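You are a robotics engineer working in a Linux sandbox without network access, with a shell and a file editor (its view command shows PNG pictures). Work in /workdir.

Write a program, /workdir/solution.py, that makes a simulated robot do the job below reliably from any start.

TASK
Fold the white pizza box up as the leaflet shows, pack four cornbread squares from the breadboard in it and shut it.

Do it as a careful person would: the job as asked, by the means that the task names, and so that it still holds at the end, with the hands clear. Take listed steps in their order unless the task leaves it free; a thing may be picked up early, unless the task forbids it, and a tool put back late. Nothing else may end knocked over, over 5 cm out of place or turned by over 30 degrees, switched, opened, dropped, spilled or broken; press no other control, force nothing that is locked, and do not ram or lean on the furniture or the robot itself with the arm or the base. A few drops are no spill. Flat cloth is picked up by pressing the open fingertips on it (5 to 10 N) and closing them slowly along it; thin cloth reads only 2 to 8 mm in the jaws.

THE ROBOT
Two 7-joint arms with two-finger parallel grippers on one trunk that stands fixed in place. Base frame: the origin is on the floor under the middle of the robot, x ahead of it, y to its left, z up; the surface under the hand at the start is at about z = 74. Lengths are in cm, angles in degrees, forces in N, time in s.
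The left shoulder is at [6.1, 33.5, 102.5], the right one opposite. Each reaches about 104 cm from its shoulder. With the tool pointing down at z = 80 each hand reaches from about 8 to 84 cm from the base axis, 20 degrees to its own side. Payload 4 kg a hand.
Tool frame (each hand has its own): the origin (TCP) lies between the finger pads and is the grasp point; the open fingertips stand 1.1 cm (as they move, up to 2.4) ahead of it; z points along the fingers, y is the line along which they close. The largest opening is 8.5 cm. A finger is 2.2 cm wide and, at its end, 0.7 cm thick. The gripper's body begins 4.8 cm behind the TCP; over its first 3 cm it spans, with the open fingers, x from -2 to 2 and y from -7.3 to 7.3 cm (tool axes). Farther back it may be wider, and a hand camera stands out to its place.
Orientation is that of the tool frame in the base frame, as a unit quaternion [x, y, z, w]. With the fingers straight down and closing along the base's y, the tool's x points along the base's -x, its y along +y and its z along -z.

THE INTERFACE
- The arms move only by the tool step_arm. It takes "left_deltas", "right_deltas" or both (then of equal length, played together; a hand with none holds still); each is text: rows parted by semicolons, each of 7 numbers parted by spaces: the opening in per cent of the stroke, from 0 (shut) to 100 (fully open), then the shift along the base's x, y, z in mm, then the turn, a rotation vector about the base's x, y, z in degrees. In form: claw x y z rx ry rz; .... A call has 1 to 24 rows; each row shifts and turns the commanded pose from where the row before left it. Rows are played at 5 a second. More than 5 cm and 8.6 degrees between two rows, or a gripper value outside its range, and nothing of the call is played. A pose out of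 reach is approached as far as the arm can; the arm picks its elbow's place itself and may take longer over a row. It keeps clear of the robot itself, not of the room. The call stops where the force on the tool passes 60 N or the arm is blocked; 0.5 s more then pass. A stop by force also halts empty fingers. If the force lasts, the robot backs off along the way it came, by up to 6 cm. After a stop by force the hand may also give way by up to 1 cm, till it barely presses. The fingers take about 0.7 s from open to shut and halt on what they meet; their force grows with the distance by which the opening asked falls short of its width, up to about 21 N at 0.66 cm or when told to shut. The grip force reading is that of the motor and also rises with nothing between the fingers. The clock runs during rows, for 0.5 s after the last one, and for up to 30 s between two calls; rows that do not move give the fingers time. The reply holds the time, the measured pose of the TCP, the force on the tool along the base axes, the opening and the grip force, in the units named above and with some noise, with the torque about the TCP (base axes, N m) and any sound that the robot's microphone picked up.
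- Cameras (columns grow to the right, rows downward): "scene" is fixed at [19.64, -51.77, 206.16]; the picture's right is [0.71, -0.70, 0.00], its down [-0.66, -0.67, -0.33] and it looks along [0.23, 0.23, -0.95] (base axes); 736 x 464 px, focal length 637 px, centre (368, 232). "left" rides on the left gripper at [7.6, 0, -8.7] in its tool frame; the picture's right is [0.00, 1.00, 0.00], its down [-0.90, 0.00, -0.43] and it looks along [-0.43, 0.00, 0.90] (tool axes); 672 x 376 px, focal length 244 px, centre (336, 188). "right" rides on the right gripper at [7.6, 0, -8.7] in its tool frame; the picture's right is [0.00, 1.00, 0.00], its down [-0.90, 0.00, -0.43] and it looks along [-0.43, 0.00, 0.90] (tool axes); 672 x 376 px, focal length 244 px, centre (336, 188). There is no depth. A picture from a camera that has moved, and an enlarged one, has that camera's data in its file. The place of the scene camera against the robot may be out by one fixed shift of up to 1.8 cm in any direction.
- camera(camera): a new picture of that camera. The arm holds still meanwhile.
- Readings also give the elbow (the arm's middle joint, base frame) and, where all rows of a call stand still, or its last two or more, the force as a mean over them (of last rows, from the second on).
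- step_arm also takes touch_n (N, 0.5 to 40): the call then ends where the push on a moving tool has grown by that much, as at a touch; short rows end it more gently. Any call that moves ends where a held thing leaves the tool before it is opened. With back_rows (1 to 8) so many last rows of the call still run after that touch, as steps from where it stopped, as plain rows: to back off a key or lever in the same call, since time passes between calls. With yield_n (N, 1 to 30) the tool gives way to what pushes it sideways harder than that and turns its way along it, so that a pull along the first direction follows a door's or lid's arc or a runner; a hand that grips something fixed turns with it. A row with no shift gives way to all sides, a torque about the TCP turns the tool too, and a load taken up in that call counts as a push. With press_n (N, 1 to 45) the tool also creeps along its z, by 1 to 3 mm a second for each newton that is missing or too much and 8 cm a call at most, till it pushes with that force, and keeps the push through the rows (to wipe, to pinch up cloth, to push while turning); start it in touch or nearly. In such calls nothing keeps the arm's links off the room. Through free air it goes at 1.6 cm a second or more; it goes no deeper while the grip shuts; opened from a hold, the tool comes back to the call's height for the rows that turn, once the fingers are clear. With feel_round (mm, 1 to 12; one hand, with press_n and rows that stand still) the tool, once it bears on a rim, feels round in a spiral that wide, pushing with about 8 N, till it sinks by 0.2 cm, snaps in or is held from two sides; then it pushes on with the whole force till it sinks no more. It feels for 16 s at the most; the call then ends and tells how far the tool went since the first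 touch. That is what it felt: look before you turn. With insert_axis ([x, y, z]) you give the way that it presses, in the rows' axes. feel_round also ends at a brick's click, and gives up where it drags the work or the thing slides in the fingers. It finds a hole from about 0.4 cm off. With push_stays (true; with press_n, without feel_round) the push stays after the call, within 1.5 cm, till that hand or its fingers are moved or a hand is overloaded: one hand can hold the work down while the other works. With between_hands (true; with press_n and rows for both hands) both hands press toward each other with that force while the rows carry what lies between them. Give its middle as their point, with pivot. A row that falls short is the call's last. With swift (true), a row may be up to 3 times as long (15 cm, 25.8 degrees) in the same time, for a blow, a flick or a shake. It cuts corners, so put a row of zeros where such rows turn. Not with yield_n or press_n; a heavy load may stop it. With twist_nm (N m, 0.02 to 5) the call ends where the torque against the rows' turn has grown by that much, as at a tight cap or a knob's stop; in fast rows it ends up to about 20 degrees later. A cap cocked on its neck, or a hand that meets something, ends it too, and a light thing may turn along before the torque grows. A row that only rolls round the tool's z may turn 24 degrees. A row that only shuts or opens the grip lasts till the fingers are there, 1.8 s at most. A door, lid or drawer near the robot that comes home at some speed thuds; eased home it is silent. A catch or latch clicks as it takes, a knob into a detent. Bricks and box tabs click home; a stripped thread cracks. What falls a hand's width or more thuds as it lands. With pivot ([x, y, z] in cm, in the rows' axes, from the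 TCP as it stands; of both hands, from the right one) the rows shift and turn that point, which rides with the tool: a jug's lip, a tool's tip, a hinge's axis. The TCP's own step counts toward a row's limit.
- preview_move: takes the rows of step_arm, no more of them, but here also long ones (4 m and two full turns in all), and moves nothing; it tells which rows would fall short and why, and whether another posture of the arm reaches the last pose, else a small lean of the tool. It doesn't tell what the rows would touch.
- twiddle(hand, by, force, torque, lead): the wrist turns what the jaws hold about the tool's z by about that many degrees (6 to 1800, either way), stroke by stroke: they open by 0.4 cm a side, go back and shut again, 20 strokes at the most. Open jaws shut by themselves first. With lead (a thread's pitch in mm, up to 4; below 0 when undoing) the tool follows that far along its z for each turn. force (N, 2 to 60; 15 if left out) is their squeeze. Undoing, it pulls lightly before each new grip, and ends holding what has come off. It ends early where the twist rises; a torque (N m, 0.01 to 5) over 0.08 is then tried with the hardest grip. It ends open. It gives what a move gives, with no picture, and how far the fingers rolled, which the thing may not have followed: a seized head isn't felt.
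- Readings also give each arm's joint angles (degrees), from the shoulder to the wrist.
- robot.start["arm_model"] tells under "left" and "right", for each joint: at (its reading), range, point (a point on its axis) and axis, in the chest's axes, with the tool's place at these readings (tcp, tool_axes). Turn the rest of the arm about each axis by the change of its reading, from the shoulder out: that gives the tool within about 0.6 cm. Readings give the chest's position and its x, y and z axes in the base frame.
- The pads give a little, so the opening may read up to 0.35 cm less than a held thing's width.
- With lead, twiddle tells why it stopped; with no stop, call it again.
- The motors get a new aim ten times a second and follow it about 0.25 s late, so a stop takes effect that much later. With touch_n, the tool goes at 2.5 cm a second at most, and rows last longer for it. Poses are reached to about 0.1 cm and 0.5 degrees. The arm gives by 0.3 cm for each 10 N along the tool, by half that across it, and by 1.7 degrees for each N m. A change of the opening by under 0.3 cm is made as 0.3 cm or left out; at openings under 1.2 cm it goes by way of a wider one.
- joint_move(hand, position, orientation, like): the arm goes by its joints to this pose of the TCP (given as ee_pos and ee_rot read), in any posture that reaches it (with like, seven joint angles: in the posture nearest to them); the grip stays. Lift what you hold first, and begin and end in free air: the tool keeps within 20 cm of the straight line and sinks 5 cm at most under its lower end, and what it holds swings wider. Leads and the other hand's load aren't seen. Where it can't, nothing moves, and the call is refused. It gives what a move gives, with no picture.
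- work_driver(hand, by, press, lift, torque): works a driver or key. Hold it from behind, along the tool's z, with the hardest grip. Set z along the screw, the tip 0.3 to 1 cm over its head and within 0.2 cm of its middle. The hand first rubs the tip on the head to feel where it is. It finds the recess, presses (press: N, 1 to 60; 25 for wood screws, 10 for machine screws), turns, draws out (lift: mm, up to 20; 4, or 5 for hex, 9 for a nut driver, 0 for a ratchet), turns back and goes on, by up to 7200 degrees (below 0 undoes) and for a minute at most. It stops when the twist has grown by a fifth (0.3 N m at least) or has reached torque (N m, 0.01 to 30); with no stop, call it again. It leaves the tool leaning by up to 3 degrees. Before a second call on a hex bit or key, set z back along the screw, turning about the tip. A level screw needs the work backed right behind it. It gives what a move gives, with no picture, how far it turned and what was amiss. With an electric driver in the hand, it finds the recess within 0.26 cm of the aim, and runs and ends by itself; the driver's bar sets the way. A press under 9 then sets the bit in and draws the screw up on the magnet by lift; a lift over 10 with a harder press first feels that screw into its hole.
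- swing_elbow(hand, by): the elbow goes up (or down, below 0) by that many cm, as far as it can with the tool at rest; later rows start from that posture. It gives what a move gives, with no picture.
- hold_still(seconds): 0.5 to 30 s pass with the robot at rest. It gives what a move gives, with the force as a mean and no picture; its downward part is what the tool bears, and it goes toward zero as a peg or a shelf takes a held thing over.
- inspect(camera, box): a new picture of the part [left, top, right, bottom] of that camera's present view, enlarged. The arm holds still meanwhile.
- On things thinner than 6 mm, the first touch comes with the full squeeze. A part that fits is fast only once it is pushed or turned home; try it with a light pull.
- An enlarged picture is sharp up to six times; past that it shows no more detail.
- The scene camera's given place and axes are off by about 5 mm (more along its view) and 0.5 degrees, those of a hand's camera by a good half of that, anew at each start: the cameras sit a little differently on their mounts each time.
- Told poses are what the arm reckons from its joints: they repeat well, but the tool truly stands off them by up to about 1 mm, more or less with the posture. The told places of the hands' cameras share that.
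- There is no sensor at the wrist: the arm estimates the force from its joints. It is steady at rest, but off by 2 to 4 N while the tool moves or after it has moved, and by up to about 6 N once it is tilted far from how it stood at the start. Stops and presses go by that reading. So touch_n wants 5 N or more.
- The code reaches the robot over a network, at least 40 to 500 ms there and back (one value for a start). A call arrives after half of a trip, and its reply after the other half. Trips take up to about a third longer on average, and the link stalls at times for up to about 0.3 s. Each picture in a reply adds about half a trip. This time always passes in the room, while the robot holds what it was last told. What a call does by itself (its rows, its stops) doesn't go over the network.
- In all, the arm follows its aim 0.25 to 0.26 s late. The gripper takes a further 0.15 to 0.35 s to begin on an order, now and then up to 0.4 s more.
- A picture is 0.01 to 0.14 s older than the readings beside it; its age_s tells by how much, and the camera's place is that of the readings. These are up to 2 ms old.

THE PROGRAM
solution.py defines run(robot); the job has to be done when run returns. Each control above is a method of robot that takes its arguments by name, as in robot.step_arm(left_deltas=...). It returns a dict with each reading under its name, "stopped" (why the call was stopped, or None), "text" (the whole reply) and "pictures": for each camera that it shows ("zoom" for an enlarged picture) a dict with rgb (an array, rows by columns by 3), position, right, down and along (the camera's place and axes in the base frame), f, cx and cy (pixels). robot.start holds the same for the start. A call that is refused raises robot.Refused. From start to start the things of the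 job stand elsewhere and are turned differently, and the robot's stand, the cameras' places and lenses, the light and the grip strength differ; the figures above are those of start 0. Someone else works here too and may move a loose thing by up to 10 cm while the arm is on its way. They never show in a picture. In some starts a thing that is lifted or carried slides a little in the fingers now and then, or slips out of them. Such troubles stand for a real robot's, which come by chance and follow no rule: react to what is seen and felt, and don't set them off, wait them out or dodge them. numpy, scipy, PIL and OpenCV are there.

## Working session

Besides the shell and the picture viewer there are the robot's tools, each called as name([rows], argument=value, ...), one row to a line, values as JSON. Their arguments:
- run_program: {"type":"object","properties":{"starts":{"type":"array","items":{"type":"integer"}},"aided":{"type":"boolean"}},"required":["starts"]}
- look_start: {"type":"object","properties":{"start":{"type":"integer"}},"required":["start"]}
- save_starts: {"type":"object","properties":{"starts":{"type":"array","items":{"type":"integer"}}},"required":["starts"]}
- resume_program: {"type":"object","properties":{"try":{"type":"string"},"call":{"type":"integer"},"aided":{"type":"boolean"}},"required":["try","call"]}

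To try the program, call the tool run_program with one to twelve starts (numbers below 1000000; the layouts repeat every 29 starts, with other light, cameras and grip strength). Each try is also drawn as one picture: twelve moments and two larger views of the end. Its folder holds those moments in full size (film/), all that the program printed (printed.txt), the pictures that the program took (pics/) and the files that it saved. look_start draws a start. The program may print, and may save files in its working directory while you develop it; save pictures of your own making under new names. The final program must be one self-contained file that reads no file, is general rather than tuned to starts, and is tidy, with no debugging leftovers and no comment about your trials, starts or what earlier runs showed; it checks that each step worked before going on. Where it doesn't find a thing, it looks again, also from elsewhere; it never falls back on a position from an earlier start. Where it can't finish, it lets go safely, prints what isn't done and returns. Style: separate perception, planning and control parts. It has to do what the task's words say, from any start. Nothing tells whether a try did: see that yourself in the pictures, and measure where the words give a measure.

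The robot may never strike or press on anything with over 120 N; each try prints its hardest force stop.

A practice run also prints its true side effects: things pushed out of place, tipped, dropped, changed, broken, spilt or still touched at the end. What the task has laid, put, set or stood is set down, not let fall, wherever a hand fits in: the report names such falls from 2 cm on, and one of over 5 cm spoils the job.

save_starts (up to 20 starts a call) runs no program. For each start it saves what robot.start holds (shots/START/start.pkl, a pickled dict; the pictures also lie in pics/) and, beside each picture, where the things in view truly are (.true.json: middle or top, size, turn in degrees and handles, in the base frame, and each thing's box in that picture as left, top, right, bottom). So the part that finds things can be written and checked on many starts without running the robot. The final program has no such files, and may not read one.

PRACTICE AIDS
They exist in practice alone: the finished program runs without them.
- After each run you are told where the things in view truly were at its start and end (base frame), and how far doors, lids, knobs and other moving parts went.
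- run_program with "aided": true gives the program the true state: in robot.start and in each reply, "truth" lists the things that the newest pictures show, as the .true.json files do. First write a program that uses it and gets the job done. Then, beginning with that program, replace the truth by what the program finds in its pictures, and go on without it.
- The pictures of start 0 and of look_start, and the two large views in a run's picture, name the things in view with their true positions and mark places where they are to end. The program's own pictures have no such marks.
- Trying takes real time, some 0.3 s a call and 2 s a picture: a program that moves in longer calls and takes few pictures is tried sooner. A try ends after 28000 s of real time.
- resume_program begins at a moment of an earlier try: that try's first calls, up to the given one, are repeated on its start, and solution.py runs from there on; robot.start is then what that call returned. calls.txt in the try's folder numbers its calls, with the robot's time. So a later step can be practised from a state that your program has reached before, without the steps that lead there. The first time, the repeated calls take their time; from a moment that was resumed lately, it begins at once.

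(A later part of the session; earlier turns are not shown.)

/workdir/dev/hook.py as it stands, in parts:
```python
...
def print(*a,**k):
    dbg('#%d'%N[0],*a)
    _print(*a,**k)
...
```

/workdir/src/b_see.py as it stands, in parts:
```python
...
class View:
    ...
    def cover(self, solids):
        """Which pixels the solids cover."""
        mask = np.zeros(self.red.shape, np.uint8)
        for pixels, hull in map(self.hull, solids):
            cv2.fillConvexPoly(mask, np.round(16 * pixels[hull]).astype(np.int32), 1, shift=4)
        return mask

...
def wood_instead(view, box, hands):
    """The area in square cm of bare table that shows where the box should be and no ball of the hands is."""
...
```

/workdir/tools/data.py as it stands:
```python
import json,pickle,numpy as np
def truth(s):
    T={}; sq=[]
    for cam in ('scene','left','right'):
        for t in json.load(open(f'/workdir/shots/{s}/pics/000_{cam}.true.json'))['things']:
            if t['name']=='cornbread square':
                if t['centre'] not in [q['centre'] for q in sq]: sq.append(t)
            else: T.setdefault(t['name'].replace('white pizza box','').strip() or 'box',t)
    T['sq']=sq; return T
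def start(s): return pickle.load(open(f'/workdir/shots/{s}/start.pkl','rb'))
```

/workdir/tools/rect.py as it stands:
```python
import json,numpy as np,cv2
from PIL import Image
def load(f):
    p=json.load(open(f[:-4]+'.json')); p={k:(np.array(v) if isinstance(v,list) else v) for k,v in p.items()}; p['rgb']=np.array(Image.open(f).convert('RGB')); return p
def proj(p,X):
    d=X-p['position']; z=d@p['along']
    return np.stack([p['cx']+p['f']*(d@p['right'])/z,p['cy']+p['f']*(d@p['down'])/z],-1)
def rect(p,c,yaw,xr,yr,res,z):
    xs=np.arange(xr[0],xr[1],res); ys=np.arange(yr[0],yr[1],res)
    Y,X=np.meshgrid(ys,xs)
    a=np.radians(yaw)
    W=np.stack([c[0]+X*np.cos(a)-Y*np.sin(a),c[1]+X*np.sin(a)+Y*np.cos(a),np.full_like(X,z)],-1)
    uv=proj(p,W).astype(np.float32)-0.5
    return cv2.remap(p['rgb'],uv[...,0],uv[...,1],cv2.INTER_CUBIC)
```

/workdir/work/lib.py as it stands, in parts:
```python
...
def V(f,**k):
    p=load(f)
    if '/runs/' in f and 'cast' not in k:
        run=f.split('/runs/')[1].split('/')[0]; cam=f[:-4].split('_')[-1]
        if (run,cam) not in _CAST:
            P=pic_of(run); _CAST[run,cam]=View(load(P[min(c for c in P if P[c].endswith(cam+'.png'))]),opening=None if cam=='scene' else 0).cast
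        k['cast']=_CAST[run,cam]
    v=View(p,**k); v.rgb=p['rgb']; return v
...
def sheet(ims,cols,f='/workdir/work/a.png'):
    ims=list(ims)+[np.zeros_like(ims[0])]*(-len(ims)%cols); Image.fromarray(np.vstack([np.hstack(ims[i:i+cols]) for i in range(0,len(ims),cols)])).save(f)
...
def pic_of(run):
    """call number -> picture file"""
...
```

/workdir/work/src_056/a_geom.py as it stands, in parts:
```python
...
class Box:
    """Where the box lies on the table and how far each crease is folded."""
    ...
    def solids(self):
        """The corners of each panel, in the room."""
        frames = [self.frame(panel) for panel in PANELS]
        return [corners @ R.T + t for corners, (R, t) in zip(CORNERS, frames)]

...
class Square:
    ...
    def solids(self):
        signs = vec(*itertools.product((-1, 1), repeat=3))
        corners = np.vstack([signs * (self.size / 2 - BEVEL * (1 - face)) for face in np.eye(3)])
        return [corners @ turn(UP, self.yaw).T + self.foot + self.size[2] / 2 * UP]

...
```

```bash
cd /workdir && cat src/e_job.py; cat dev/hook.py; cat work/mock.py
```

```text
# ======================================================================================
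# Control: the job
# ======================================================================================
UPRIGHT = 80.0               # walls and wings have to stand at least this steeply
SQUEEZE = 0.41               # the jaws are told to shut this far below a square's width
GENTLE = 7.0                 # N at which a move near the squares is given up


class Job:
    def __init__(self, robot):
        self.arms = Arms(robot)
        self.eyes = Eyes(self.arms)
        self.packed, self.locked = [], False
        self.changed, self.awkward, self.failures = [], [], 0

    @property
    def box(self):
        return self.eyes.box

    def expect(self, folds):
        self.eyes.box = self.box.folded(folds)

    def is_up(self, panels, least=UPRIGHT):
        return all(self.box.angle(panel) > least for panel in panels)

    # ---- the order of the work ---------------------------------------------------------
    def steps(self):
        """Each step: what it brings about, the test for that, the means, and the room that it needs."""
        back_ears, front_ears = ([("ear", sx, sy) for sx in (1, -1)] for sy in (1, -1))
        return [
            ("a side wall is raised", lambda: max(map(self.box.angle, SIDES)) > 52, self.raise_first_side, None),
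            ("both side walls stand", lambda: self.is_up(SIDES), self.raise_side, side_work),
            ("the back ears are folded in", lambda: self.is_up(back_ears, 60), lambda: self.fold_ears("right", back_ears), wall_work),
            ("the front ears are folded in", lambda: self.is_up(front_ears, 60), lambda: self.fold_ears("left", front_ears), wall_work),
            ("the front wall is rolled over and locked", lambda: self.locked and self.is_up(["front"], 75), self.fold_front, wall_work),
            ("the wings are folded", lambda: self.is_up(WINGS, 88), self.fold_wing, lid_work),
            ("the flap is folded", lambda: self.is_up(["flap"], 38), lambda: self.fold(["flap"], (84,), 3), lid_work),
            ("the back wall and lid are raised", lambda: self.is_up(["back"], 25), self.raise_lid, lid_work),
            ("four squares are packed", lambda: len(self.packed) >= 4, self.pack, lid_work),
            ("the lid is shut", lambda: self.box.angle("back") + self.box.angle("lid") > 174, self.shut, lid_work)]

    def run(self):
        steps = self.steps()
        try:
            self.eyes.survey()
            while steps:
                self.carry_out(*steps[0])
                steps.pop(0)
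        except Trouble as trouble:
            print("Stopped because %s. Not done: %s." % (trouble, "; ".join(step[0] for step in steps)))
        self.arms.let_go()

    def carry_out(self, what, done, act, work):
        """Acts and looks till the step is done; after trouble the hands let go and begin anew."""
        self.awkward, self.eyes.tolerance = [], STRAY_WOOD
        for self.failures in range(7):
            if done():
                return
            self.changed = []
            try:
                if work:
                    self.make_room(work)
                act()
            except Trouble as trouble:
                print("Trying again, because %s." % trouble)
                self.awkward += [self.box] * isinstance(trouble, OutOfReach)
                self.arms.let_go()
            self.eyes.find_box(self.changed)
        if not done():
            raise Trouble("the tries ran out")

    # ---- shared moves ------------------------------------------------------------------
    def pinch(self, hand):
        self.arms.grip(hand, 0)
        self.check_card(hand)

    def check_card(self, hand):
        if not 0.15 < self.arms.width(hand) < 0.7:
            raise Trouble("the %s hand has not got the card" % hand)

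    def hold_down(self, hand, pose, force, sideways=0 * EX):
        self.arms.travel(hand, backed(pose, 5), 90)
        self.eyes.confirm(hand)
        self.arms.press(hand, pose, force, sideways)
        self.eyes.confirm()

    def make_room(self, work):
        """Slides the box by a side wall to where the hands can do this work."""
        arms = self.arms
        for _ in range(2):
            goal = plan_place(self.box, self.eyes.room, work, self.awkward)
            if goal is None:
                return
            crease, path = plan_slide(self.box, goal, self.eyes.room)
            angle, height = min(self.box.angle(crease.panel), 90), 3.5 if self.packed else 2.4
            low, high = (on_panel(angle, radius, 0)[0] for radius in (2.4, WALL))
            middle, opening = (low + high) / 2, high - low + 2.4
            arms.travel("right", crease.tips(middle, 6.5, 0, opening))
            self.eyes.confirm("right")
            arms.lower("right", crease.tips(middle, height, 0, opening))
            arms.move("right", [crease.tips(part * middle, height, 0, part * opening) for part in np.linspace(1, 0, 7)])
            self.pinch("right")
            arms.move("right", [raised(pose, height - 2.4) for pose in path], 1.5)
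            arms.grip("right", opening + middle)
            arms.move("right", [raised(arms.aim["right"], 6)], 1.5)
            self.eyes.box = goal
            self.eyes.find_box()

    # ---- panels that lie flat ------------------------------------------------------------
    def find_edge(self, hand, crease, preload):
        """Slides a finger over the table against the free edge and gives the thrust that it has there."""
        arms, start, reach = self.arms, crease.length + 1.5, crease.length - preload
        arms.move(hand, [crease.push(start, 0.6)], 0.7)
        arms.settle(hand)
        arms.move(hand, [crease.push(start, -0.4)], 0.25)
        for _ in range(4):
            arms.move(hand, [crease.push(reach, -0.4)], 0.25)
            bent = (tip(arms.pose(hand)) - tip(arms.aim[hand])) @ crease.out
            if bent > preload - 0.15:
                crease.origin = crease.origin + np.clip(reach + bent - crease.length + 0.15, -0.8, 0.8) * crease.out
                return (bent + 0.15) / GIVE[0]
            reach -= preload - bent + 0.1
            if reach < crease.length - preload - 1.0:
                break
        raise Trouble("the finger finds no edge")

    def lift_edge(self, crease):
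        """Levers a flat panel off the table by its edge, so that a finger can get under it."""
        thrust, length = self.find_edge("right", crease, 1.25), crease.length
        self.arms.move("right", [crease.stroke(angle, thrust) for angle in [*range(0, 61, 3), 60, 60, 60]])
        self.arms.move("right", [crease.stroke(30 + 30 * part, thrust, part) for part in np.linspace(1, 0, 7)]
                       + [crease.push(length + 1.6, length / 2 + 0.5)], 1.0)

    def push_over(self, crease, top, seconds):
        """Bends a panel from below to the top angle, holds it there till it takes a set, and eases it back."""
        arms, angles, rest = self.arms, np.arange(top, 14, -4)[::-1], rest_angle(top)
        arms.move("right", [crease.push(crease.length + 1.6, 0.4)], 1.0)
        arms.settle("right")
        arms.move("right", [crease.sweep(angle) for angle in angles if angle < 70], 1.0, touch_n=16)
        arms.move("right", [crease.sweep(angle) for angle in angles if angle >= 70], 1.0)
        arms.wait(seconds)
        parts = np.linspace(1, 0, 12)
        if top < 100:
            back = [crease.sweep(rest + part * (top - rest), part) for part in parts]
            back.append(shifted(back[-1], 0.8 * crease.out))
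        else:
            back = [crease.stroke(rest + 6 + part * (top - rest - 6), 0, part / 2) for part in parts]
        arms.move("right", back + [shifted(back[-1], 0.2 * crease.out + UP), shifted(back[-1], 0.5 * crease.out + 4 * UP)], 1.0)

    def fold(self, panels, tops, seconds=6):
        crease, hold, top = plan_fold(self.box, self.eyes.room, panels, tops, self.failures)
        self.arms.travel("right", crease.push(crease.length + 1.5, 2.0))
        self.hold_down("left", hold, 27, 8.5 * crease.out)
        self.changed = [crease.panel]
        if self.box.angle(crease.panel) < 15:
            self.lift_edge(crease)
        self.push_over(crease, top, seconds)
        self.expect({crease.panel: rest_angle(top) - 3})
        self.arms.lift_off("left")

    def raise_first_side(self):
        self.fold(SIDES, (150, 130, 110))

    def raise_side(self):
        self.fold([min(SIDES, key=self.box.angle)], (150,))

    def fold_wing(self):
        self.fold([min(WINGS, key=self.box.angle)], (159,))

    # ---- ears and front wall -------------------------------------------------------------
    def fold_ears(self, hand, panels):
        arms = self.arms
        ears = [Ear(hand, self.box, panel) for panel in panels if self.box.angle(panel) < 60]
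        if hand == "right":
            arms.travel(hand, ears[0].approach(7))
        self.hold_down(OTHER[hand], base_hold(self.box, OTHER[hand]), 12)
        for ear in ears:
            arms.travel(hand, ear.approach(6))
            arms.lower(hand, ear.approach(2.7))
            self.pinch(hand)
            arms.move(hand, [ear.pose(angle) for angle in np.linspace(ear.start, Ear.TOP, 19)])
            arms.wait(6)
            self.check_card(hand)
            arms.move(hand, [ear.pose(angle) for angle in np.linspace(Ear.TOP, 86, 8)])
            arms.grip(hand, 2.5)
            arms.move(hand, [ear.pose(86, 8, 2.5)], 1.5)
            self.expect({ear.panel: 83})
        if hand == "left":
            arms.rest(hand)
        arms.lift_off(OTHER[hand])

    def lift_inner_wall(self):
        """Creases the inner wall first, so that its tabs will later come down over their slots."""
        arms, crease = self.arms, Crease.for_hand("left", self.box, "top")
        arms.travel("left", crease.push(crease.length + 1.5, 2.0))
        thrust = self.find_edge("left", crease, 1.5)
        self.changed = ["inner"]
        arms.move("left", [crease.on_edge(angle, np.interp(angle, [6, 18, 60], [thrust, 21, 20]), min(3.5, angle / 9))
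                           for angle in range(0, 88, 3)])
        arms.wait(3)
        arms.move("left", [crease.on_edge(52 + 35 * part, 18 * part, 3.5 * part) for part in np.linspace(1, 0, 8)]
                  + [crease.push(crease.length + 1.5, crease.length + 2)], 1.0)
        self.expect({"inner": 48})

    def lift_front_wall(self, front):
        """Takes the inner wall by its faces, bends it further and raises the front wall by it."""
        arms = self.arms
        self.changed = ["inner"]
        arms.travel("left", front.grip(0, 66, 6.5, 4.6))
        arms.move("left", [front.grip(0, 66, 2.2, opening) for opening in np.linspace(4.6, 0, 8)], 1.5)
        self.pinch("left")
        arms.move("left", [front.grip(0, bend, 1.75) for bend in np.linspace(66, 110, 8)])
        arms.wait(3)
        self.changed = ["front"]
        arms.move("left", [front.grip(58 * part, np.interp(part, [0, 0.6, 1], [110, 70, 62])) for part in np.linspace(0, 1, 12)])
        arms.wait(5)
        arms.move("left", [front.grip(wall, 62) for wall in np.linspace(58, 35, 5)])
        arms.grip("left", 3)
        arms.move("left", [front.grip(35, 62, 6.5, 3)], 1.5)
        self.expect({"front": 31, "inner": 58})

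    def lock_front_wall(self, front):
        """The left hand rolls the double wall over the ears; the right one presses its tabs into their slots."""
        arms, scoop, stood = self.arms, front.scoop(), self.is_up(["front"])
        arms.travel("left", scoop[0], 92)
        arms.move("left", scoop[1:3], 1.0)
        self.changed = ["front"]
        self.expect({"front": 52, "top": 33, "inner": 72})
        try:
            arms.move("left", scoop[3:] + front.roll())
            arms.move("left", [opened(arms.aim["left"], 0.5)] * 3)
            if not 0.75 < arms.width("left") < 1.25:
                raise Trouble("the inner wall does not lie against the ears")
            arms.lift_off("right")
            self.press_tabs_home(front.top(), stood)
        finally:
            here = arms.pose("left")
            arms.move("left", [opened(here, opening) for opening in np.linspace(here[2], 3 if self.locked else STROKE, 8)])
            arms.move("left", [backed(arms.aim["left"], 8)], 1.5)

    def press_tabs_home(self, top, stood):
        """Both tabs have to click, unless the wall already stood by itself."""
        arms = self.arms
        arms.move("right", [raised(top, 3)])
        arms.move("right", [raised(top, 0.3)], 1.0)
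        idle = arms.force("right")[2]
        for depth in (0.5, 1.0, *np.arange(1.5, 3.1, 0.25)):
            arms.move("right", [raised(top, -depth)], 0.25)
            if arms.force("right")[2] - idle > (39 if arms.clicks >= 2 else 47):
                break
        arms.wait(4)
        self.locked = arms.clicks >= 2 or stood
        if self.locked:
            self.expect({"front": 90, "top": 85, "inner": 95, **dict.fromkeys(SIDES, 88),
                         **{("ear", sx, -1): 90 for sx in (1, -1)}})
        arms.move("right", [top, raised(top, 6)], 0.7)

    def fold_front(self):
        front = Front(self.box)
        self.hold_down("right", base_hold(self.box, "right"), 27, -8.5 * self.box.R @ EY)
        if self.box.angle("inner") < 25:
            self.lift_inner_wall()
        if self.box.angle("front") < 20:
            self.lift_front_wall(front)
        self.lock_front_wall(front)

    # ---- lid -------------------------------------------------------------------------------
    def raise_lid(self):
        """Raises the back wall and the lid by the flap, and lets them spring back to a slant."""
        arms, lid, flap = self.arms, Lid(self.box), min(self.box.angle("flap"), 53)
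        arms.travel("right", lid.by_flap(0, flap + 8, 6.5, 4.2))
        self.hold_down("left", lid.base_hold(), 18)
        arms.move("right", [lid.by_flap(0, flap + 8, 2.4, opening) for opening in (4.2, 3, 2, 1, 0)], 1.5)
        self.pinch("right")
        self.changed = ["back"]
        arms.move("right", [lid.by_flap(angle, flap + np.interp(angle, [0, 20, 105], [8, 0, -20])) for angle in np.linspace(0, 105, 30)])
        arms.wait(5)
        arms.move("right", [lid.by_flap(44 + 61 * part, flap - 20 * part) for part in np.linspace(1, 0, 14)])
        arms.grip("right", 3)
        arms.move("right", [lid.by_flap(44, flap, 7, 3)], 1.5)
        self.expect({"back": 39, "lid": 2.5})
        arms.lift_off("left")

    def shut(self):
        """The right hand swings the lid over; the left one tucks the flap in and presses the lid home."""
        arms, lid = self.arms, Lid(self.box)
        start = self.box.angle("back") + self.box.angle("lid") - 11
        arms.travel("right", (lid.behind(start)[0] + 14 * UP, *lid.astride(100)[1:]), 100)
        arms.move("right", [lid.behind(start)])
        self.hold_down("left", lid.wall_hold(), 20)
        arms.move("right", [lid.astride(start)], 1.5)
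        arms.settle("right")
        self.changed = ["back"]
        arms.move("right", [lid.astride(angle) for angle in np.arange(149, start, -2.5)[::-1]])
        arms.lift_off("left")
        arms.travel("left", shifted(lid.tucking(149, 30), 2 * UP - 2 * lid.out), 92)
        arms.move("left", [lid.tucking(149, 30)], 1.0)
        arms.settle("left")
        self.tuck_flap(lid)
        above = lid.finger(-15.3, 9.5)
        arms.move("left", [raised(arms.aim["left"], 3.5), above], 1.5)
        arms.follow({"left": [raised(above, -4.2)], "right": [lid.astride(178)]}, 0.5)
        arms.move("right", [shifted(arms.aim["right"], by) for by in (1.5 * UP + lid.out, 7 * UP + 3 * lid.out)], 1.0)
        arms.wait(3)
        arms.move("left", [above], 0.7)
        self.expect({"back": 88, "lid": 92, "flap": 88})
        self.changed = ["lid"]

    def tuck_flap(self, lid):
        arms, parts = self.arms, np.linspace(0, 1, 17)[1:]
        gives = [0.25 * max(0, 1.2 * part - 0.2) * lid.out for part in parts]
        arms.follow({"left": [shifted(lid.tucking(149 + 13 * part, 40 + 65 * part), give) for part, give in zip(parts, gives)],
                     "right": [shifted(lid.astride(149 + 13 * part), -give) for part, give in zip(parts, gives)]})
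        wanted = CARD / 2 - lid.flap_point(162, 107, 3.0, CARD / 2)[0]
        for _ in range(3):
            right = arms.pose("right")
            behind = tip(right, y=right[2] / 2 * np.sign(right[1][:, 1] @ lid.out))
            extra = min((behind - tip(arms.pose("left"), x=-1.1)) @ lid.out - wanted, 0.7)
            if extra < 0.15:
                break
            arms.follow({hand: [shifted(arms.aim[hand], share * extra * lid.out)] for hand, share in (("left", 0.9), ("right", -0.5))})
        left, squeeze = arms.aim["left"], arms.aim["right"][0] - lid.astride(162)[0]
        drop, parts = 6.0 - lid.flap_point(162, 105, 3.0, CARD / 2)[1], np.linspace(0, 1, 7)[1:]
        arms.follow({"left": [raised(left, drop * min(1, 1.5 * part)) for part in parts],
                     "right": [shifted(lid.astride(162 + 9 * part), squeeze) for part in parts]})
        arms.follow({"left": [shifted(arms.aim["left"], 0.5 * UP - 2.5 * lid.out)], "right": [lid.astride(171)]}, 0.45)

    # ---- squares ---------------------------------------------------------------------------
    def pack(self):
        self.packed = self.eyes.find_packed()
        for _ in range(4 - len(self.packed)):
            self.transfer(free_slot(self.box, self.packed))
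            self.packed = self.eyes.find_packed()

    def transfer(self, slot):
        """Takes one square into the box; if the way is barred, the square is put back."""
        arms, eyes = self.arms, self.eyes
        square, grip = choose_square(eyes.find_loose(), self.box, slot, self.failures)
        arms.travel("left", raised(grip, 6))
        square, others = eyes.find_again(square)
        plan = plan_transfer(square, others, self.box, slot)
        if not plan:
            raise Trouble("there is no longer room to take the square")
        self.take(plan[0])
        grip, place = (opened(pose, arms.aim["left"][2]) for pose in plan)
        height = place[0][2] + 5.8
        try:
            self.carry(place, height)
            eyes.confirm()
            self.set_down(place)
        except Trouble:
            if self.has_square():
                self.carry(grip, height)
                self.set_down(grip)
            raise

    def has_square(self):
        return self.arms.squeeze("left") > 1.2

    def take(self, grip):
        """Shuts the fingers on a square, only as far as it takes to hold it."""
        arms = self.arms
        arms.travel("left", raised(grip, 3), 80)
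        try:
            arms.lower("left", grip, GENTLE)
            for width in sorted(CAKE[:2], reverse=True):
                arms.move("left", [opened(grip, width - SQUEEZE)] * 4)
                arms.wait(0.5)
                if self.has_square():
                    return
            raise Trouble("the fingers missed the square")
        except Trouble:
            self.leave_square(grip[2])
            raise

    def carry(self, goal, height):
        arms, here = self.arms, self.arms.aim["left"]
        arms.move("left", [raised(here, height - here[0][2])], 1.5)
        if self.has_square():
            arms.travel("left", raised(goal, height - goal[0][2]), height, 2.5)
        if not self.has_square():
            raise Trouble("the square slipped out")

    def set_down(self, place):
        """A touch shortly above the place means that the square has slid down in the fingers and already stands."""
        try:
            self.arms.lower("left", place, GENTLE)
        except Trouble:
            if self.arms.pose("left")[0][2] > place[0][2] + 1.8:
                raise
        self.leave_square(place[2] + SQUEEZE + 0.6)

    def leave_square(self, opening):
        self.arms.move("left", [opened(self.arms.aim["left"], opening)] * 3)
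        self.arms.move("left", [raised(self.arms.aim["left"], 6)], 1.5)


def run(robot):
    Job(robot).run()
import pickle,time,traceback
SQ=[]; LAST=[]; N=[0]; TR={}; T0=time.time()
def _extra(r): return [l[:300] for l in r['text'].split('\n') if l.strip() and not l.startswith(('left_','right_','chest','time_s')) and 'joints allow' not in l]
def _note(r):
    if not r.get('truth'): return
    TR.clear(); sq=[]
    for t in r['truth']:
        n=t['name'].replace('white pizza box','').strip() or 'box'
        if n=='cornbread square': sq.append(t)
        else: TR[n]=t
    TR['sq']=sq
def _short(n): return ''.join(w[0] for w in n.split())
def angles():
    b=TR.get('box')
    sq=[(*t['centre'],round(t['yaw'])%180,round(t.get('tilt',0))) for t in TR.get('sq',[])]; new=[q for q in sq if q not in SQ]; SQ.extend(new)
    return ('(%s %s %s) '%(*b['centre'][:2],round(b['yaw'])%360) if b else '')+('SQ%s '%str(new).replace(' ','') if new else '')+' '.join(_short(n)+'=%.0f'%t['now'] for n,t in sorted(TR.items()) if 'now' in t and abs(t['now'])>1.5)
def _pn(p):
    if isinstance(p,str): return {'front':'fw','top':'wt','inner':'iw','back':'bw','lid':'l','flap':'lf'}[p]
    return 'lr'[p[1]>0]+{'side':'s','wing':'lw','ear':'fb'[p[-1]>0]+'e'}[p[0]]
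def _est(b): return '(%.1f %.1f %.0f) '%(*b.centre[:2],b.yaw%360)+' '.join('%s=%.0f'%(_pn(p),v) for p,v in sorted(b.folds.items(),key=lambda k:_pn(k[0])))
def _v(v,n): return '('+','.join('%g'%(round(x,n)+0) for x in v)+')'
def _state(s): return ' '.join('%s e%s F%s w%.2f/%.0f'%(h[0].upper(),_v(s.pose(h)[0]-s.aim[h][0],1),_v(s.force(h),0),s.pose(h)[2],s.squeeze(h)) for h in HANDS if s.aim[h][0][2]<96)+' J[%s %s]'%tuple(_v(s.reading[h+'_joint angles'],0) for h in HANDS)
LOG=open('log.txt','w')
PEND=[]
def _flush():
    while PEND: h,s,t=PEND.pop(0); _print(h,_state(s),'|',*t,file=LOG,flush=True)
def dbg(*a): _flush(); _print(*a,file=LOG,flush=True)
_print=print
def print(*a,**k):
    dbg('#%d'%N[0],*a)
    _print(*a,**k)
_call=Arms.call
def _dcall(s,name,**k):
    _flush(); r=_call(s,name,**k); N[0]+=1; _note(r); LAST[:]=[name,k,r]
    who='/'.join(f.name for f in [f for f in traceback.extract_stack()[:-1] if f.name not in ('follow','move','w','<listcomp>','<lambda>','<genexpr>','carry_out','run','grip','wait','view')][-2:])
    if name=='camera': dbg('#%d pic %s %s'%(N[0],k['camera'],who))
    else:
        PEND.append(('#%d t=%.0f %s'%(N[0],s.reading['time_s'],who),s,[angles(),*_extra(r)]))
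        if r.get('stopped') and 'held thing' not in r['stopped']: dbg('   joints',r['left_joint angles'],r['right_joint angles'])
    return r
Arms.call=_dcall
def _wrap(name,after):
    f=globals()[name]
    def w(*a,**k):
        r=f(*a,**k); after(r,*a,**k); return r
    globals()[name]=w
_wrap('wood_instead',lambda r,*a: dbg('   wood %.1f'%r))
_wrap('refit_box',lambda r,*a: dbg('   share %.2f'%r[1]))
_wrap('plan_place',lambda r,b,room,work,*a: r and dbg('   PLACE',work.__name__,_est(r)[:20]))
_wrap('plan_fold',lambda r,b,*a,**k: dbg('   FOLD',r and (r[0].panel,r[2],np.round(b.local(r[0].origin)[:2]).tolist(),np.round(b.local(tip(r[1]))[:2]).tolist(),round(np.degrees(np.arccos(-r[1][1][2,2]))))))
_wrap('find_squares',lambda r,v,*a,**k: dbg('   squares',[(*np.round(q.foot,1).tolist(),round(q.yaw%180)) for q in r],'true',[(*t['centre'],round(t['yaw']%180)) for t in TR.get('sq',[])]))
JOB=[]
def _save():
    j=JOB[0]; e=j.eyes
    pickle.dump(dict(errors=e.errors,casts=e.casts,box=(*e.box.centre[:2],e.box.yaw,e.box.folds),layers=[(d.astype(np.float16),z) for d,z in e.room.layers],squares=[(*q.foot,q.yaw) for q in e.squares],
        packed=[(*q.foot,q.yaw) for q in j.packed],job={k:v for k,v in vars(j).items() if isinstance(v,(bool,int,float))},aim=j.arms.aim),open('state_%d.pkl'%N[0],'wb'))
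def _method(cls,name,after):
    f=getattr(cls,name)
    def w(s,*a,**k):
        r=f(s,*a,**k); after(s); return r
    setattr(cls,name,w)
def _seen(e):
    dbg('#%d SEEN t=%.0f %s\n     TRUE %s'%(N[0],e.arms.reading['time_s'],_est(e.box),angles())); _save()
_method(Eyes,'find_box',_seen); _method(Eyes,'survey',_seen)
def run(robot):
    j=Job(robot); JOB.append(j); _note(robot.start)
    if 'STATE' in globals():
        import base64,zlib
        d=pickle.loads(zlib.decompress(base64.b64decode(STATE))); e=j.eyes
        e.errors=d['errors']; e.casts=d.get('casts',{}); e.box=Box(*d['box']); e.room=Room.__new__(Room); e.room.layers=[(a.astype(np.float32),z) for a,z in d['layers']]
        e.squares=[Square(*q) for q in d['squares']]; j.packed=[Square(*q) for q in d['packed']]; vars(j).update(d['job']); e.survey=lambda:None
        for h in HANDS: j.arms.aim[h]=opened(j.arms.aim[h],d['aim'][h][2])
    j.run(); print('END t=%.0f calls=%d real=%.0f'%(j.arms.reading['time_s'],N[0],time.time()-T0))
exec(open('work/lib.py').read())
for _f in ('d_ctrl','e_job'): exec(compile(open(f'/workdir/src/{_f}.py').read(),f'/workdir/src/{_f}.py','exec'))
import pickle,traceback,os
class Robot:
    class Refused(Exception): pass
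    def __init__(s,n):
        st=pickle.load(open(f'shots/{n}/start.pkl','rb')); s.t=0; s.worst={}; s.job=None
        s.p={h:(vec(*st[h+'_ee_pos']),Rotation.from_quat(st[h+'_ee_rot']).as_matrix(),8.5) for h in HANDS}; s.roll={h:wrist_roll(h,s.p[h]) for h in HANDS}; s.start=s.reply()
    def reply(s):
        r=dict(stopped=None,text='',time_s=s.t); names=[f.name for f in traceback.extract_stack()]
        if 'lock_front_wall' in names: r['text']='click'
        for h in HANDS:
            p=s.p[h]; w=p[2]
            if w<0.3 and 'travel' not in names: w=0.3
            if 'lock_front_wall' in names and abs(w-0.5)<1e-3: w=0.92
            g=5*('transfer' in names and 4.1<w<4.4)
            r.update({h+'_ee_pos':p[0],h+'_ee_rot':Rotation.from_matrix(p[1]).as_quat(),h+'_grip_width':w,h+'_gripper_force':g,h+'_ft_force':[0,0,0],h+'_joint angles':[0]*6+[s.roll[h]*(-1 if h=='left' else 1)]})
        return r
    def note(s,k,v,who):
        if v<s.worst.get((k,who),99): s.worst[k,who]=v
    def step_arm(s,left_deltas=None,right_deltas=None,**o):
        rows={h:[vec(*map(float,r.split())) for r in d.split(';')] for h,d in (('left',left_deltas),('right',right_deltas)) if d}
        who='/'.join([f.name for f in traceback.extract_stack() if f.name not in ('<module>','run','carry_out','follow','move','call','step_arm','<lambda>')][-3:])
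        for i in range(len(next(iter(rows.values())))):
            for h in rows:
                r=rows[h][i]; assert np.linalg.norm(r[1:4])<=50 and np.linalg.norm(r[4:])<=8.6 and 0<=r[0]<=100,(who,r)
                p=s.p[h]; s.p[h]=p=(p[0]+r[1:4]/10,rotation(r[4:])@p[1],r[0]*STROKE/100); s.roll[h]+=wrap(wrist_roll(h,p)-s.roll[h])
                s.note('reach',reach_margin(h,[p]),who); s.note('roll',(165-abs(s.roll[h]))/10,who)
                if s.job and s.job.eyes.room and s.t>20: s.note('room',room_gap(s.job.eyes.room,balls([p]))+1,who)
                if 'travel' in who and s.job and s.job.box:
                    rims=s.job.box.rims(); s.note('box',gap(balls([p]),rims[rims[:,2]>75]),who)
            s.note('gap',gap(balls([s.p['left']]),balls([s.p['right']])),who+'+'+'+'.join(rows)); os.environ.get('V') and os.environ['V'] in who and print(who[-20:],*rows,np.round(s.p[h][0]),round(s.roll[h]),round(gap(balls([s.p['left']]),balls([s.p['right']])),1)); s.t+=0.2
        s.t+=0.7; return s.reply()
    def joint_move(s,**k): return s.reply()
    def hold_still(s,seconds): s.t+=seconds; return s.reply()
    def camera(s,camera): s.t+=0.3; return dict(pictures={camera:None})
def play(n):
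    G=globals(); r=Robot(n); j=r.job=Job(r); tb=fine_truth(n); loose=true_squares(n); packed=[]
    class FakeView:
        error=np.zeros(6)
        def __init__(s,*a): pass
    G.update(View=FakeView,search_box=lambda *a:tb,fit_box=lambda *a,**k:(tb,1),calibrate=lambda *a:np.zeros(6),find_squares=lambda v,b,packed=False,P=packed:P[:] if packed else loose[:],wood_instead=lambda *a:0,refit_box=lambda v,b,c:(b,1))
    room=true_room.__wrapped__(n) if 0 else ROOMS[n]; G['Room']=lambda *a:room
    Job.find_edge=lambda s,h,c,p:(s.arms.move(h,[c.push(c.length,0)]),15)[1]
    Arms.press=lambda s,h,p,f,b:s.move(h,[p])
    Eyes.look_at_box=_lab
    pp=_pp
    def plan_place(b,room,w,aw):
        r=pp(b,room,w,aw)
        if r: PL.append('%s(%d,%d,%d)'%(w.__name__[0],*r.centre[:2],r.yaw))
        return r
    PL=[]; G['plan_place']=plan_place
    def transfer(s,slot):
        q,_=choose_square(loose,s.box,slot,s.failures); _tr(s,slot); loose.remove(q); packed.append(Square(*s.box.point(*slot),s.box.yaw))
    Job.transfer=transfer; j.run()
    print(n,'t=%.0f'%r.t,*PL,*['| %s %.1f %s'%(k[0],v,k[1].replace('play/','')) for k,v in sorted(r.worst.items()) if v<0 and 'look_round' not in k[1] and not (k[0]=='room' and 'transfer/' in k[1])])
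_tr=Job.transfer; _lab=Eyes.look_at_box; _pp=plan_place
ns=list(map(int,sys.argv[1:])) or range(29); ROOMS={n:true_room(n) for n in ns}
for n in ns: play(n)
```

```bash
cd /workdir && cat work/t31.py; cat work/lib.py; ls runs | tail -30; ls runs/056_start56 | head; grep -n -i "wood\|Trying" runs/056_start56/log.txt | head -40
```

```text
exec(open('/workdir/work/lib.py').read())
import re
for run in sorted(glob.glob('/workdir/runs/05[056]_start*/'))[int(sys.argv[1])::2]:
    run=run.split('/')[-2]; P=pic_of(run); L=open(f'/workdir/runs/{run}/log.txt').read(); out=[]
    sts=sorted(int(f.split('_')[-1][:-4]) for f in glob.glob(f'/workdir/runs/{run}/state_*.pkl'))
    for m in re.finditer(r'#(\d+) pic (left|right) (\S+/confirm)\n   wood (\S+)',L):
        c=int(m[1]); d=pickle.load(open(f'/workdir/runs/{run}/state_{max(k for k in sts if k<c)}.pkl','rb'))
        v=V(P[c],error=d['errors'][m[2]],opening=3 if 'room' in m[3] else 0); a=wood_instead(v,Box(*d['box']),np.zeros((0,4)))
        if a>2.5 or float(m[4])>2.5: out.append('%d %s %s->%.1f;'%(c,m[2][0],m[4],a))
    if out: print(run,*out)
import sys,time,glob; sys.path.insert(0,'/workdir/tools')
from data import *
from rect import load
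from PIL import Image
for _f in ('a_geom','b_see','c_plan'): exec(compile(open(f'/workdir/src/{_f}.py').read(),f'/workdir/src/{_f}.py','exec'))
def overlay(v,solids,fe,k=2):
    im=cv2.resize(v.rgb,None,fx=k,fy=k,interpolation=cv2.INTER_CUBIC); bl,n=v.outline(solids); px=v.project(blend(solids,bl)); f,g=fe(v,px,n,2.5)
    for p,q,ok,nn in zip(px,f,g,n):
        d=(q-p)@nn; c=(0,0,255) if ok and abs(d)<1.3 else (255,0,0) if ok else (0,0,0)
        cv2.circle(im,tuple(np.round((p+0.5)*k-0.5).astype(int).tolist()),1,c,-1)
        if ok: cv2.line(im,tuple(np.round((p+.5)*k-.5).astype(int).tolist()),tuple(np.round((p+.5+4*d*nn)*k-.5).astype(int).tolist()),(0,160,0),1)
    return im
def V(f,**k):
    p=load(f)
    if '/runs/' in f and 'cast' not in k:
        run=f.split('/runs/')[1].split('/')[0]; cam=f[:-4].split('_')[-1]
        if (run,cam) not in _CAST:
            P=pic_of(run); _CAST[run,cam]=View(load(P[min(c for c in P if P[c].endswith(cam+'.png'))]),opening=None if cam=='scene' else 0).cast
        k['cast']=_CAST[run,cam]
    v=View(p,**k); v.rgb=p['rgb']; return v
_CAST={}
def fine_truth(s):
    T=truth(s); b=Box(*T['box']['centre'][:2],T['box']['yaw']); A=[];W=[]
    loc={'box':(0,0),'right side':(11.125,0),'left side':(-11.125,0),'back wall':(0,11.6),'front wall':(0,-11.62),'wall top':(0,-14.4),'lid':(0,22.72),'lid flap':(0,33.45)}
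    for k,l in loc.items():
        if k in T: A.append(l); W.append(T[k]['centre'][:2])
    r=least_squares(lambda p:np.ravel([Box(*p).point(*l)[:2]-w for l,w in zip(A,W)]),[*b.centre[:2],b.yaw]); return Box(*r.x)
def true_squares(s): return [Square(*q['centre'][:2],75,q['yaw']) for q in truth(s)['sq']]
def true_room(s):
    import os,pickle
    f=f'/workdir/work/room{s}.pkl'
    if not os.path.exists(f):
        tb=fine_truth(s); vs=[V(f'/workdir/shots/{s}/pics/000_{c}.png',opening=w) for c,w in (('right',8.5),('left',8.5),('scene',None))]
        for v,sp in zip(vs,(1,1,4)):
            v.error=fit_outline([v],lambda e:(tb.solids(),e),np.zeros(6),MOUNT_ERROR*sp,View.card_edges,(14,9,5,3))[0]
        pickle.dump(Room(vs,tb,true_squares(s)).layers,open(f,'wb'))
    r=Room.__new__(Room); r.layers=pickle.load(open(f,'rb')); return r
def draw_room(r,boxes,k=1):
    im=np.full((*MAP_SHAPE,3),235,np.uint8)
    for i,c in ((0,(90,90,90)),(2,(150,100,60)),(1,(250,160,0))): im[r.layers[i][0]<=0]=c
    im[int(NEAREST_X/MAP_CELL)]=(200,200,255)
    im=cv2.resize(im,None,fx=k,fy=k,interpolation=cv2.INTER_NEAREST)
    for b,c in boxes:
        m=cv2.resize(flat_cover(b.solids()),None,fx=k,fy=k,interpolation=cv2.INTER_NEAREST); cv2.drawContours(im,cv2.findContours(m,cv2.RETR_EXTERNAL,cv2.CHAIN_APPROX_NONE)[0],-1,c,1)
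    return im[::-1,::-1][20*k:200*k,30*k:].copy()
def sheet(ims,cols,f='/workdir/work/a.png'):
    ims=list(ims)+[np.zeros_like(ims[0])]*(-len(ims)%cols); Image.fromarray(np.vstack([np.hstack(ims[i:i+cols]) for i in range(0,len(ims),cols)])).save(f)
import pickle
def state(run,call):
    d=pickle.load(open(f'/workdir/runs/{run}/state_{call}.pkl','rb')); d['B']=Box(*d['box']); r=d['room']=Room.__new__(Room); r.layers=[(a.astype(np.float32),z) for a,z in d['layers']]; return d
def pics(run,cam=''): return sorted(glob.glob(f'/workdir/runs/{run}/pics/*{cam}.png'))
import re as _re
def pic_of(run):
    """call number -> picture file"""
    out={}
    for cam in ('left','right','scene'):
        calls=[int(m[1]) for m in _re.finditer(r'^#(\d+) pic %s'%cam,open(f'/workdir/runs/{run}/log.txt').read(),_re.M)]
        fs=sorted(pics(run,cam),key=lambda f:int(f.split('/')[-1].split('_')[0]))
        out.update(zip(calls,fs[len(fs)-len(calls):]))
    return out
050_start46
050_start53
051_start46
052_start46
053_start46
054_start46
055_start31
055_start33
055_start35
055_start36
055_start37
055_start38
055_start39
055_start40
055_start41
055_start46
055_start51
055_start57
056_start41
056_start42
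056_start43
056_start47
056_start48
056_start49
056_start50
056_start51
056_start52
056_start54
056_start55
056_start56
calls.txt
film
film.png
log.txt
pics
printed.txt
solution.py
state_116.pkl
state_140.pkl
state_155.pkl
29:   wood 0.0
31:   wood 0.0
39:   wood 0.0
66:   wood 3.3
68:   wood 56.2
69:#51 Trying again, because the box seems to have been moved.
88:   wood 0.0
90:   wood 14.7
98:   wood 0.0
119:   wood 0.0
121:   wood 0.0
129:   wood 0.0
156:   wood 4.0
158:   wood 0.0
166:   wood 0.0
186:   wood 0.0
188:   wood 0.0
208:   wood 0.0
210:   wood 0.0
218:   wood 0.0
244:   wood 0.0
246:   wood 0.0
264:   wood 0.0
266:   wood 0.0
274:   wood 0.0
305:   wood 0.0
307:   wood 0.0
315:   wood 0.0
347:   wood 0.0
349:   wood 0.0
357:   wood 0.0
410:   wood 0.0
412:   wood 0.0
431:   wood 0.0
433:   wood 0.0
441:   wood 0.0
468:   wood 0.0
470:   wood 0.0
478:   wood 0.0
505:   wood 0.0
```

```bash
cd /workdir && cat > work/t32.py <<'E'
exec(open('/workdir/work/lib.py').read())
run='056_start56'; P=pic_of(run); ims=[]
sts=sorted(int(f.split('_')[-1][:-4]) for f in glob.glob(f'/workdir/runs/{run}/state_*.pkl'))
for c in (51,66):
    d=pickle.load(open(f'/workdir/runs/{run}/state_{max(k for k in sts if k<c)}.pkl','rb'))
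    v=V(P[c],error=d['errors']['left'],opening=0); b=Box(*d['box'])
    print(c,v.cast,wood_instead(v,b,np.zeros((0,4))))
    im=v.rgb.copy(); m=v.cover(b.solids()); cv2.drawContours(im,cv2.findContours(m,cv2.RETR_EXTERNAL,cv2.CHAIN_APPROX_NONE)[0],-1,(0,0,255),1)
    im2=im.copy(); im2[(m>0)&v.bare]=(255,0,0); ims+=[im,im2]
    bad=(cv2.erode(m,np.ones((15,15)))>0)&v.bare
    print(np.percentile(v.blue[bad],[10,50,90]),np.percentile(v.red[bad],[10,50,90]), np.percentile(v.blue[(m==0)&v.bare],[10,50,90]),np.percentile(v.red[(m==0)&v.bare],[10,50,90]))
sheet(ims,2)
E
python3 work/t32.py
```

```text
51 [0.95633093 0.9258775 ] 56.99376055378987
[0.45760453 0.48411443 0.52359017] [124.8660965  188.98947144 234.17347412] [0.35339085 0.45052009 0.53720218] [ 68.18663025  86.44455719 228.8738739 ]
66 [0.95633093 0.9258775 ] 14.694978314163764
[0.43979392 0.46603696 0.50968268] [120.10741272 164.49327087 204.14009705] [0.39656827 0.48676258 0.56159697] [ 69.13639832 116.29288483 230.24790955]
```

View /workdir/work/a.png

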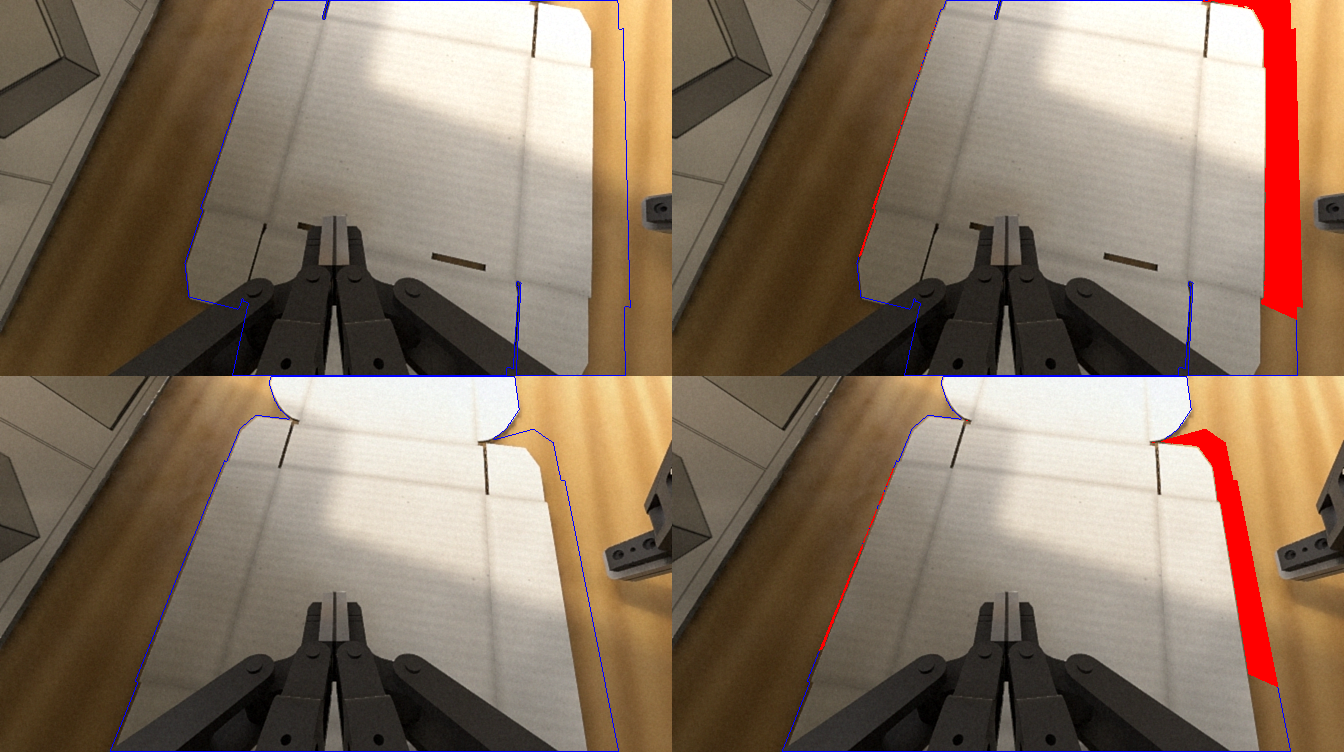

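```bash
cd /workdir && sed -n 24,100p runs/056_start56/log.txt | cut -c1-230 | sed 's/ J\[[^]]*\]//'
```

```text
     TRUE (66.6 -25.8 181) 
   FOLD (('side', 1), 150, [9.0, -0.0], [-2.0, -2.0], 46)
#18 t=48 fold/travel R e(0,0,0) F(0,0,0) w0.00/23 | (66.6 -25.8 181) 
#19 t=53 hold_down/travel L e(0,0,0) F(0,1,1) w0.00/23 R e(0,0,0) F(0,0,0) w0.00/23 | (66.6 -25.8 181) 
#20 pic scene hold_down/confirm
   wood 0.0
#21 pic left hold_down/confirm
   wood 0.0
#22 t=55 hold_down/press L e(-0.1,-0.1,0) F(-1,2,1) w0.00/22 R e(0,0,0) F(0,0,0) w0.00/22 | (66.6 -25.8 181) 
#23 t=56 hold_down/press L e(0.1,-0.2,0.8) F(-1,1,8) w0.00/18 R e(0,0,0) F(0,0,0) w0.00/23 | (66.6 -25.8 181) 
#24 t=58 hold_down/press L e(0.6,-0.3,1.7) F(4,-1,14) w0.00/17 R e(0,0,0) F(0,0,0) w0.00/23 | (66.6 -25.8 181) 
#25 t=59 hold_down/press L e(0.9,-0.3,2.4) F(4,0,21) w0.00/18 R e(0,0,0.1) F(0,0,0) w0.00/23 | (66.6 -25.8 181) 
#26 t=60 hold_down/press L e(1.2,-0.3,2.8) F(6,0,24) w0.00/18 R e(0,0,0.1) F(0,0,0) w0.00/23 | (66.6 -25.8 181) 
#27 t=61 hold_down/press L e(1.2,-0.2,2.8) F(5,1,25) w0.00/18 R e(0,0,0.1) F(0,0,0) w0.00/23 | (66.6 -25.8 181) 
#28 pic scene hold_down/confirm
   wood 0.0
#29 t=62 lift_edge/find_edge L e(1.2,-0.2,2.8) F(5,1,25) w0.00/18 R e(0,0,0) F(1,-1,1) w0.00/23 | (66.6 -25.8 181) 
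#30 t=64 lift_edge/find_edge L e(1.2,-0.2,2.8) F(5,1,25) w0.00/18 R e(0.1,0,0.5) F(-3,0,9) w0.00/23 | (66.6 -25.8 181) 
#31 t=66 lift_edge/find_edge L e(1.2,-0.2,2.8) F(6,1,24) w0.00/18 R e(-1,-0.1,0.5) F(-20,-1,14) w0.00/22 | (66.6 -25.8 181) 
#32 t=68 lift_edge/find_edge L e(1.2,-0.2,2.8) F(6,1,24) w0.00/18 R e(-1.2,-0.1,0.5) F(-24,-2,16) w0.00/23 | (66.6 -25.8 181) 
#33 t=73 fold/lift_edge L e(1.4,-0.1,2.8) F(6,2,25) w0.00/18 R e(0.1,-0.1,0) F(-2,1,-1) w0.00/22 | (67.1 -25.7 182) 
#34 t=76 fold/lift_edge L e(1.4,-0.1,2.8) F(6,2,25) w0.00/18 R e(0.1,-0.1,0.1) F(3,0,-1) w0.00/23 | (67.1 -25.7 182) 
#35 t=77 fold/push_over L e(1.4,-0.1,2.8) F(6,2,25) w0.00/18 R e(0,0,0) F(0,1,1) w0.00/23 | (67.1 -25.7 182) 
#36 t=80 fold/push_over L e(1.4,-0.1,2.8) F(6,2,25) w0.00/18 R e(0.1,-0.1,0) F(1,1,0) w0.00/22 | (67.1 -25.7 182) 
#37 t=85 fold/push_over L e(1.4,-0.1,2.8) F(6,2,25) w0.00/18 R e(0.1,0,0) F(0,0,0) w0.00/23 | (67.1 -25.7 182) 
#38 t=92 fold/push_over L e(1.3,-0.1,2.8) F(5,2,25) w0.00/18 R e(0.1,0,0) F(0,0,0) w0.00/22 | (67.1 -25.7 182) 
#39 t=96 fold/push_over L e(1.3,-0.1,2.8) F(5,2,25) w0.00/18 R e(0.1,0,0) F(1,0,-2) w0.00/23 | (67.1 -25.7 182) 
#40 t=99 fold/lift_off L e(0,0,0.2) F(-1,0,0) w0.00/22 R e(0.1,0,-0.1) F(1,1,-2) w0.00/22 | (67.0 -25.7 182) 
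#41 t=100 fold/lift_off L e(-0.1,0,0.1) F(-1,2,2) w0.00/22 R e(0.1,0,-0.1) F(1,1,-2) w0.00/23 | (67.0 -25.7 182) 
#42 t=105 rest/travel R e(0.1,0,-0.1) F(2,-1,0) w0.00/23 | (67.0 -25.7 182) 
#43 t=109 view_from/travel  | (67.0 -25.7 182) 
#44 pic right look_at_box/view_from
#45 t=111 view_from/travel  | (67.0 -25.7 182) 
#46 pic right look_at_box/view_from
#47 t=114 rest/travel  | (67.0 -25.7 182) 
   share 0.84
#47 SEEN t=114 (67.0 -25.7 182) rbe=-2 rfe=-3 rs=45
     TRUE (67.0 -25.7 182) 
   FOLD (('side', 1), 150, [9.0, -3.0], [-5.0, -5.0], 38)
#48 t=121 fold/travel R e(0,0,0) F(1,0,0) w0.00/23 | (67.0 -25.7 182) 
#49 t=126 hold_down/travel L e(0,0,0) F(0,2,1) w0.00/23 R e(0,0,0) F(1,0,0) w0.00/23 | (67.0 -25.7 182) 
#50 pic scene hold_down/confirm
   wood 3.3
#51 pic left hold_down/confirm
   wood 56.2
#51 Trying again, because the box seems to have been moved.
#52 t=127 let_go/unload L e(0,0,0) F(0,2,1) w0.00/22 R e(0,0,0) F(1,0,0) w0.00/22 | (67.0 -25.7 182) 
#53 t=128 let_go/unload L e(0,0,0) F(0,2,1) w0.00/22 R e(0,0,0) F(1,0,0) w0.00/22 | (67.0 -25.7 182) 
#54 t=130 let_go/draw_back L e(0.1,0,0.1) F(-1,0,-1) w0.00/22 R e(0,0,0) F(1,0,0) w0.00/22 | (67.0 -25.7 182) 
#55 t=132 let_go/draw_back L e(0.1,0,0) F(-1,0,-1) w0.00/22 R e(0,0.1,0) F(1,0,-1) w0.00/23 | (67.0 -25.7 182) 
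#56 t=137 rest/travel R e(0,0.1,0) F(1,1,-2) w0.00/23 | (67.0 -25.7 182) 
#57 t=140 rest/travel  | (67.0 -25.7 182) 
#58 t=143 view_from/travel  | (67.0 -25.7 182) 
#59 pic right look_at_box/view_from
#60 t=145 view_from/travel  | (67.0 -25.7 182) 
#61 pic right look_at_box/view_from
#62 t=148 rest/travel  | (67.0 -25.7 182) 
   share 0.83
#62 SEEN t=148 (67.0 -25.7 182) rbe=-2 rfe=-3 rs=31
     TRUE (67.0 -25.7 182) 
   FOLD (('side', 1), 150, [9.0, 3.0], [-2.0, 1.0], 46)
#63 t=155 fold/travel R e(0,0,0) F(0,0,0) w0.00/23 | (67.0 -25.7 182) 
#64 t=160 hold_down/travel L e(0,0,0) F(-1,1,1) w0.00/23 R e(0,0,0) F(1,1,0) w0.00/23 | (67.0 -25.7 182) 
#65 pic scene hold_down/confirm
   wood 0.0
#66 pic left hold_down/confirm
   wood 14.7
#67 t=163 hold_down/press L e(0,0,0.1) F(0,2,0) w0.00/23 R e(0,0,0) F(1,1,0) w0.00/23 | (67.0 -25.7 182) 
#68 t=164 hold_down/press L e(0.2,-0.1,0.8) F(-1,0,7) w0.00/18 R e(0,0,0) F(1,1,0) w0.00/23 | (67.0 -25.7 182) 
#69 t=165 hold_down/press L e(0.8,-0.1,1.6) F(5,0,13) w0.00/18 R e(0,0,0) F(1,1,0) w0.00/22 | (66.9 -25.6 182) 
#70 t=166 hold_down/press L e(1.2,-0.2,2.4) F(6,1,20) w0.00/18 R e(0,0,0) F(1,1,0) w0.00/23 | (66.9 -25.6 182) 
#71 t=168 hold_down/press L e(1.4,-0.2,2.7) F(7,0,21) w0.00/18 R e(0,0,0) F(1,1,0) w0.00/23 | (66.9 -25.6 182) 
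#72 t=168 hold_down/press L e(1.4,-0.1,2.7) F(7,1,21) w0.00/18 R e(0,0,0) F(1,1,0) w0.00/22 | (66.9 -25.6 182) 
#73 pic scene hold_down/confirm
   wood 0.0
#74 t=170 fold/push_over L e(1.4,-0.1,2.7) F(7,1,22) w0.00/18 R e(0,0,0) F(1,0,1) w0.00/23 | (66.9 -25.6 182) 
#75 t=173 fold/push_over L e(1.4,-0.1,2.7) F(7,1,22) w0.00/18 R e(0,0,0) F(0,1,-1) w0.00/23 | (66.9 -25.6 182) 
```

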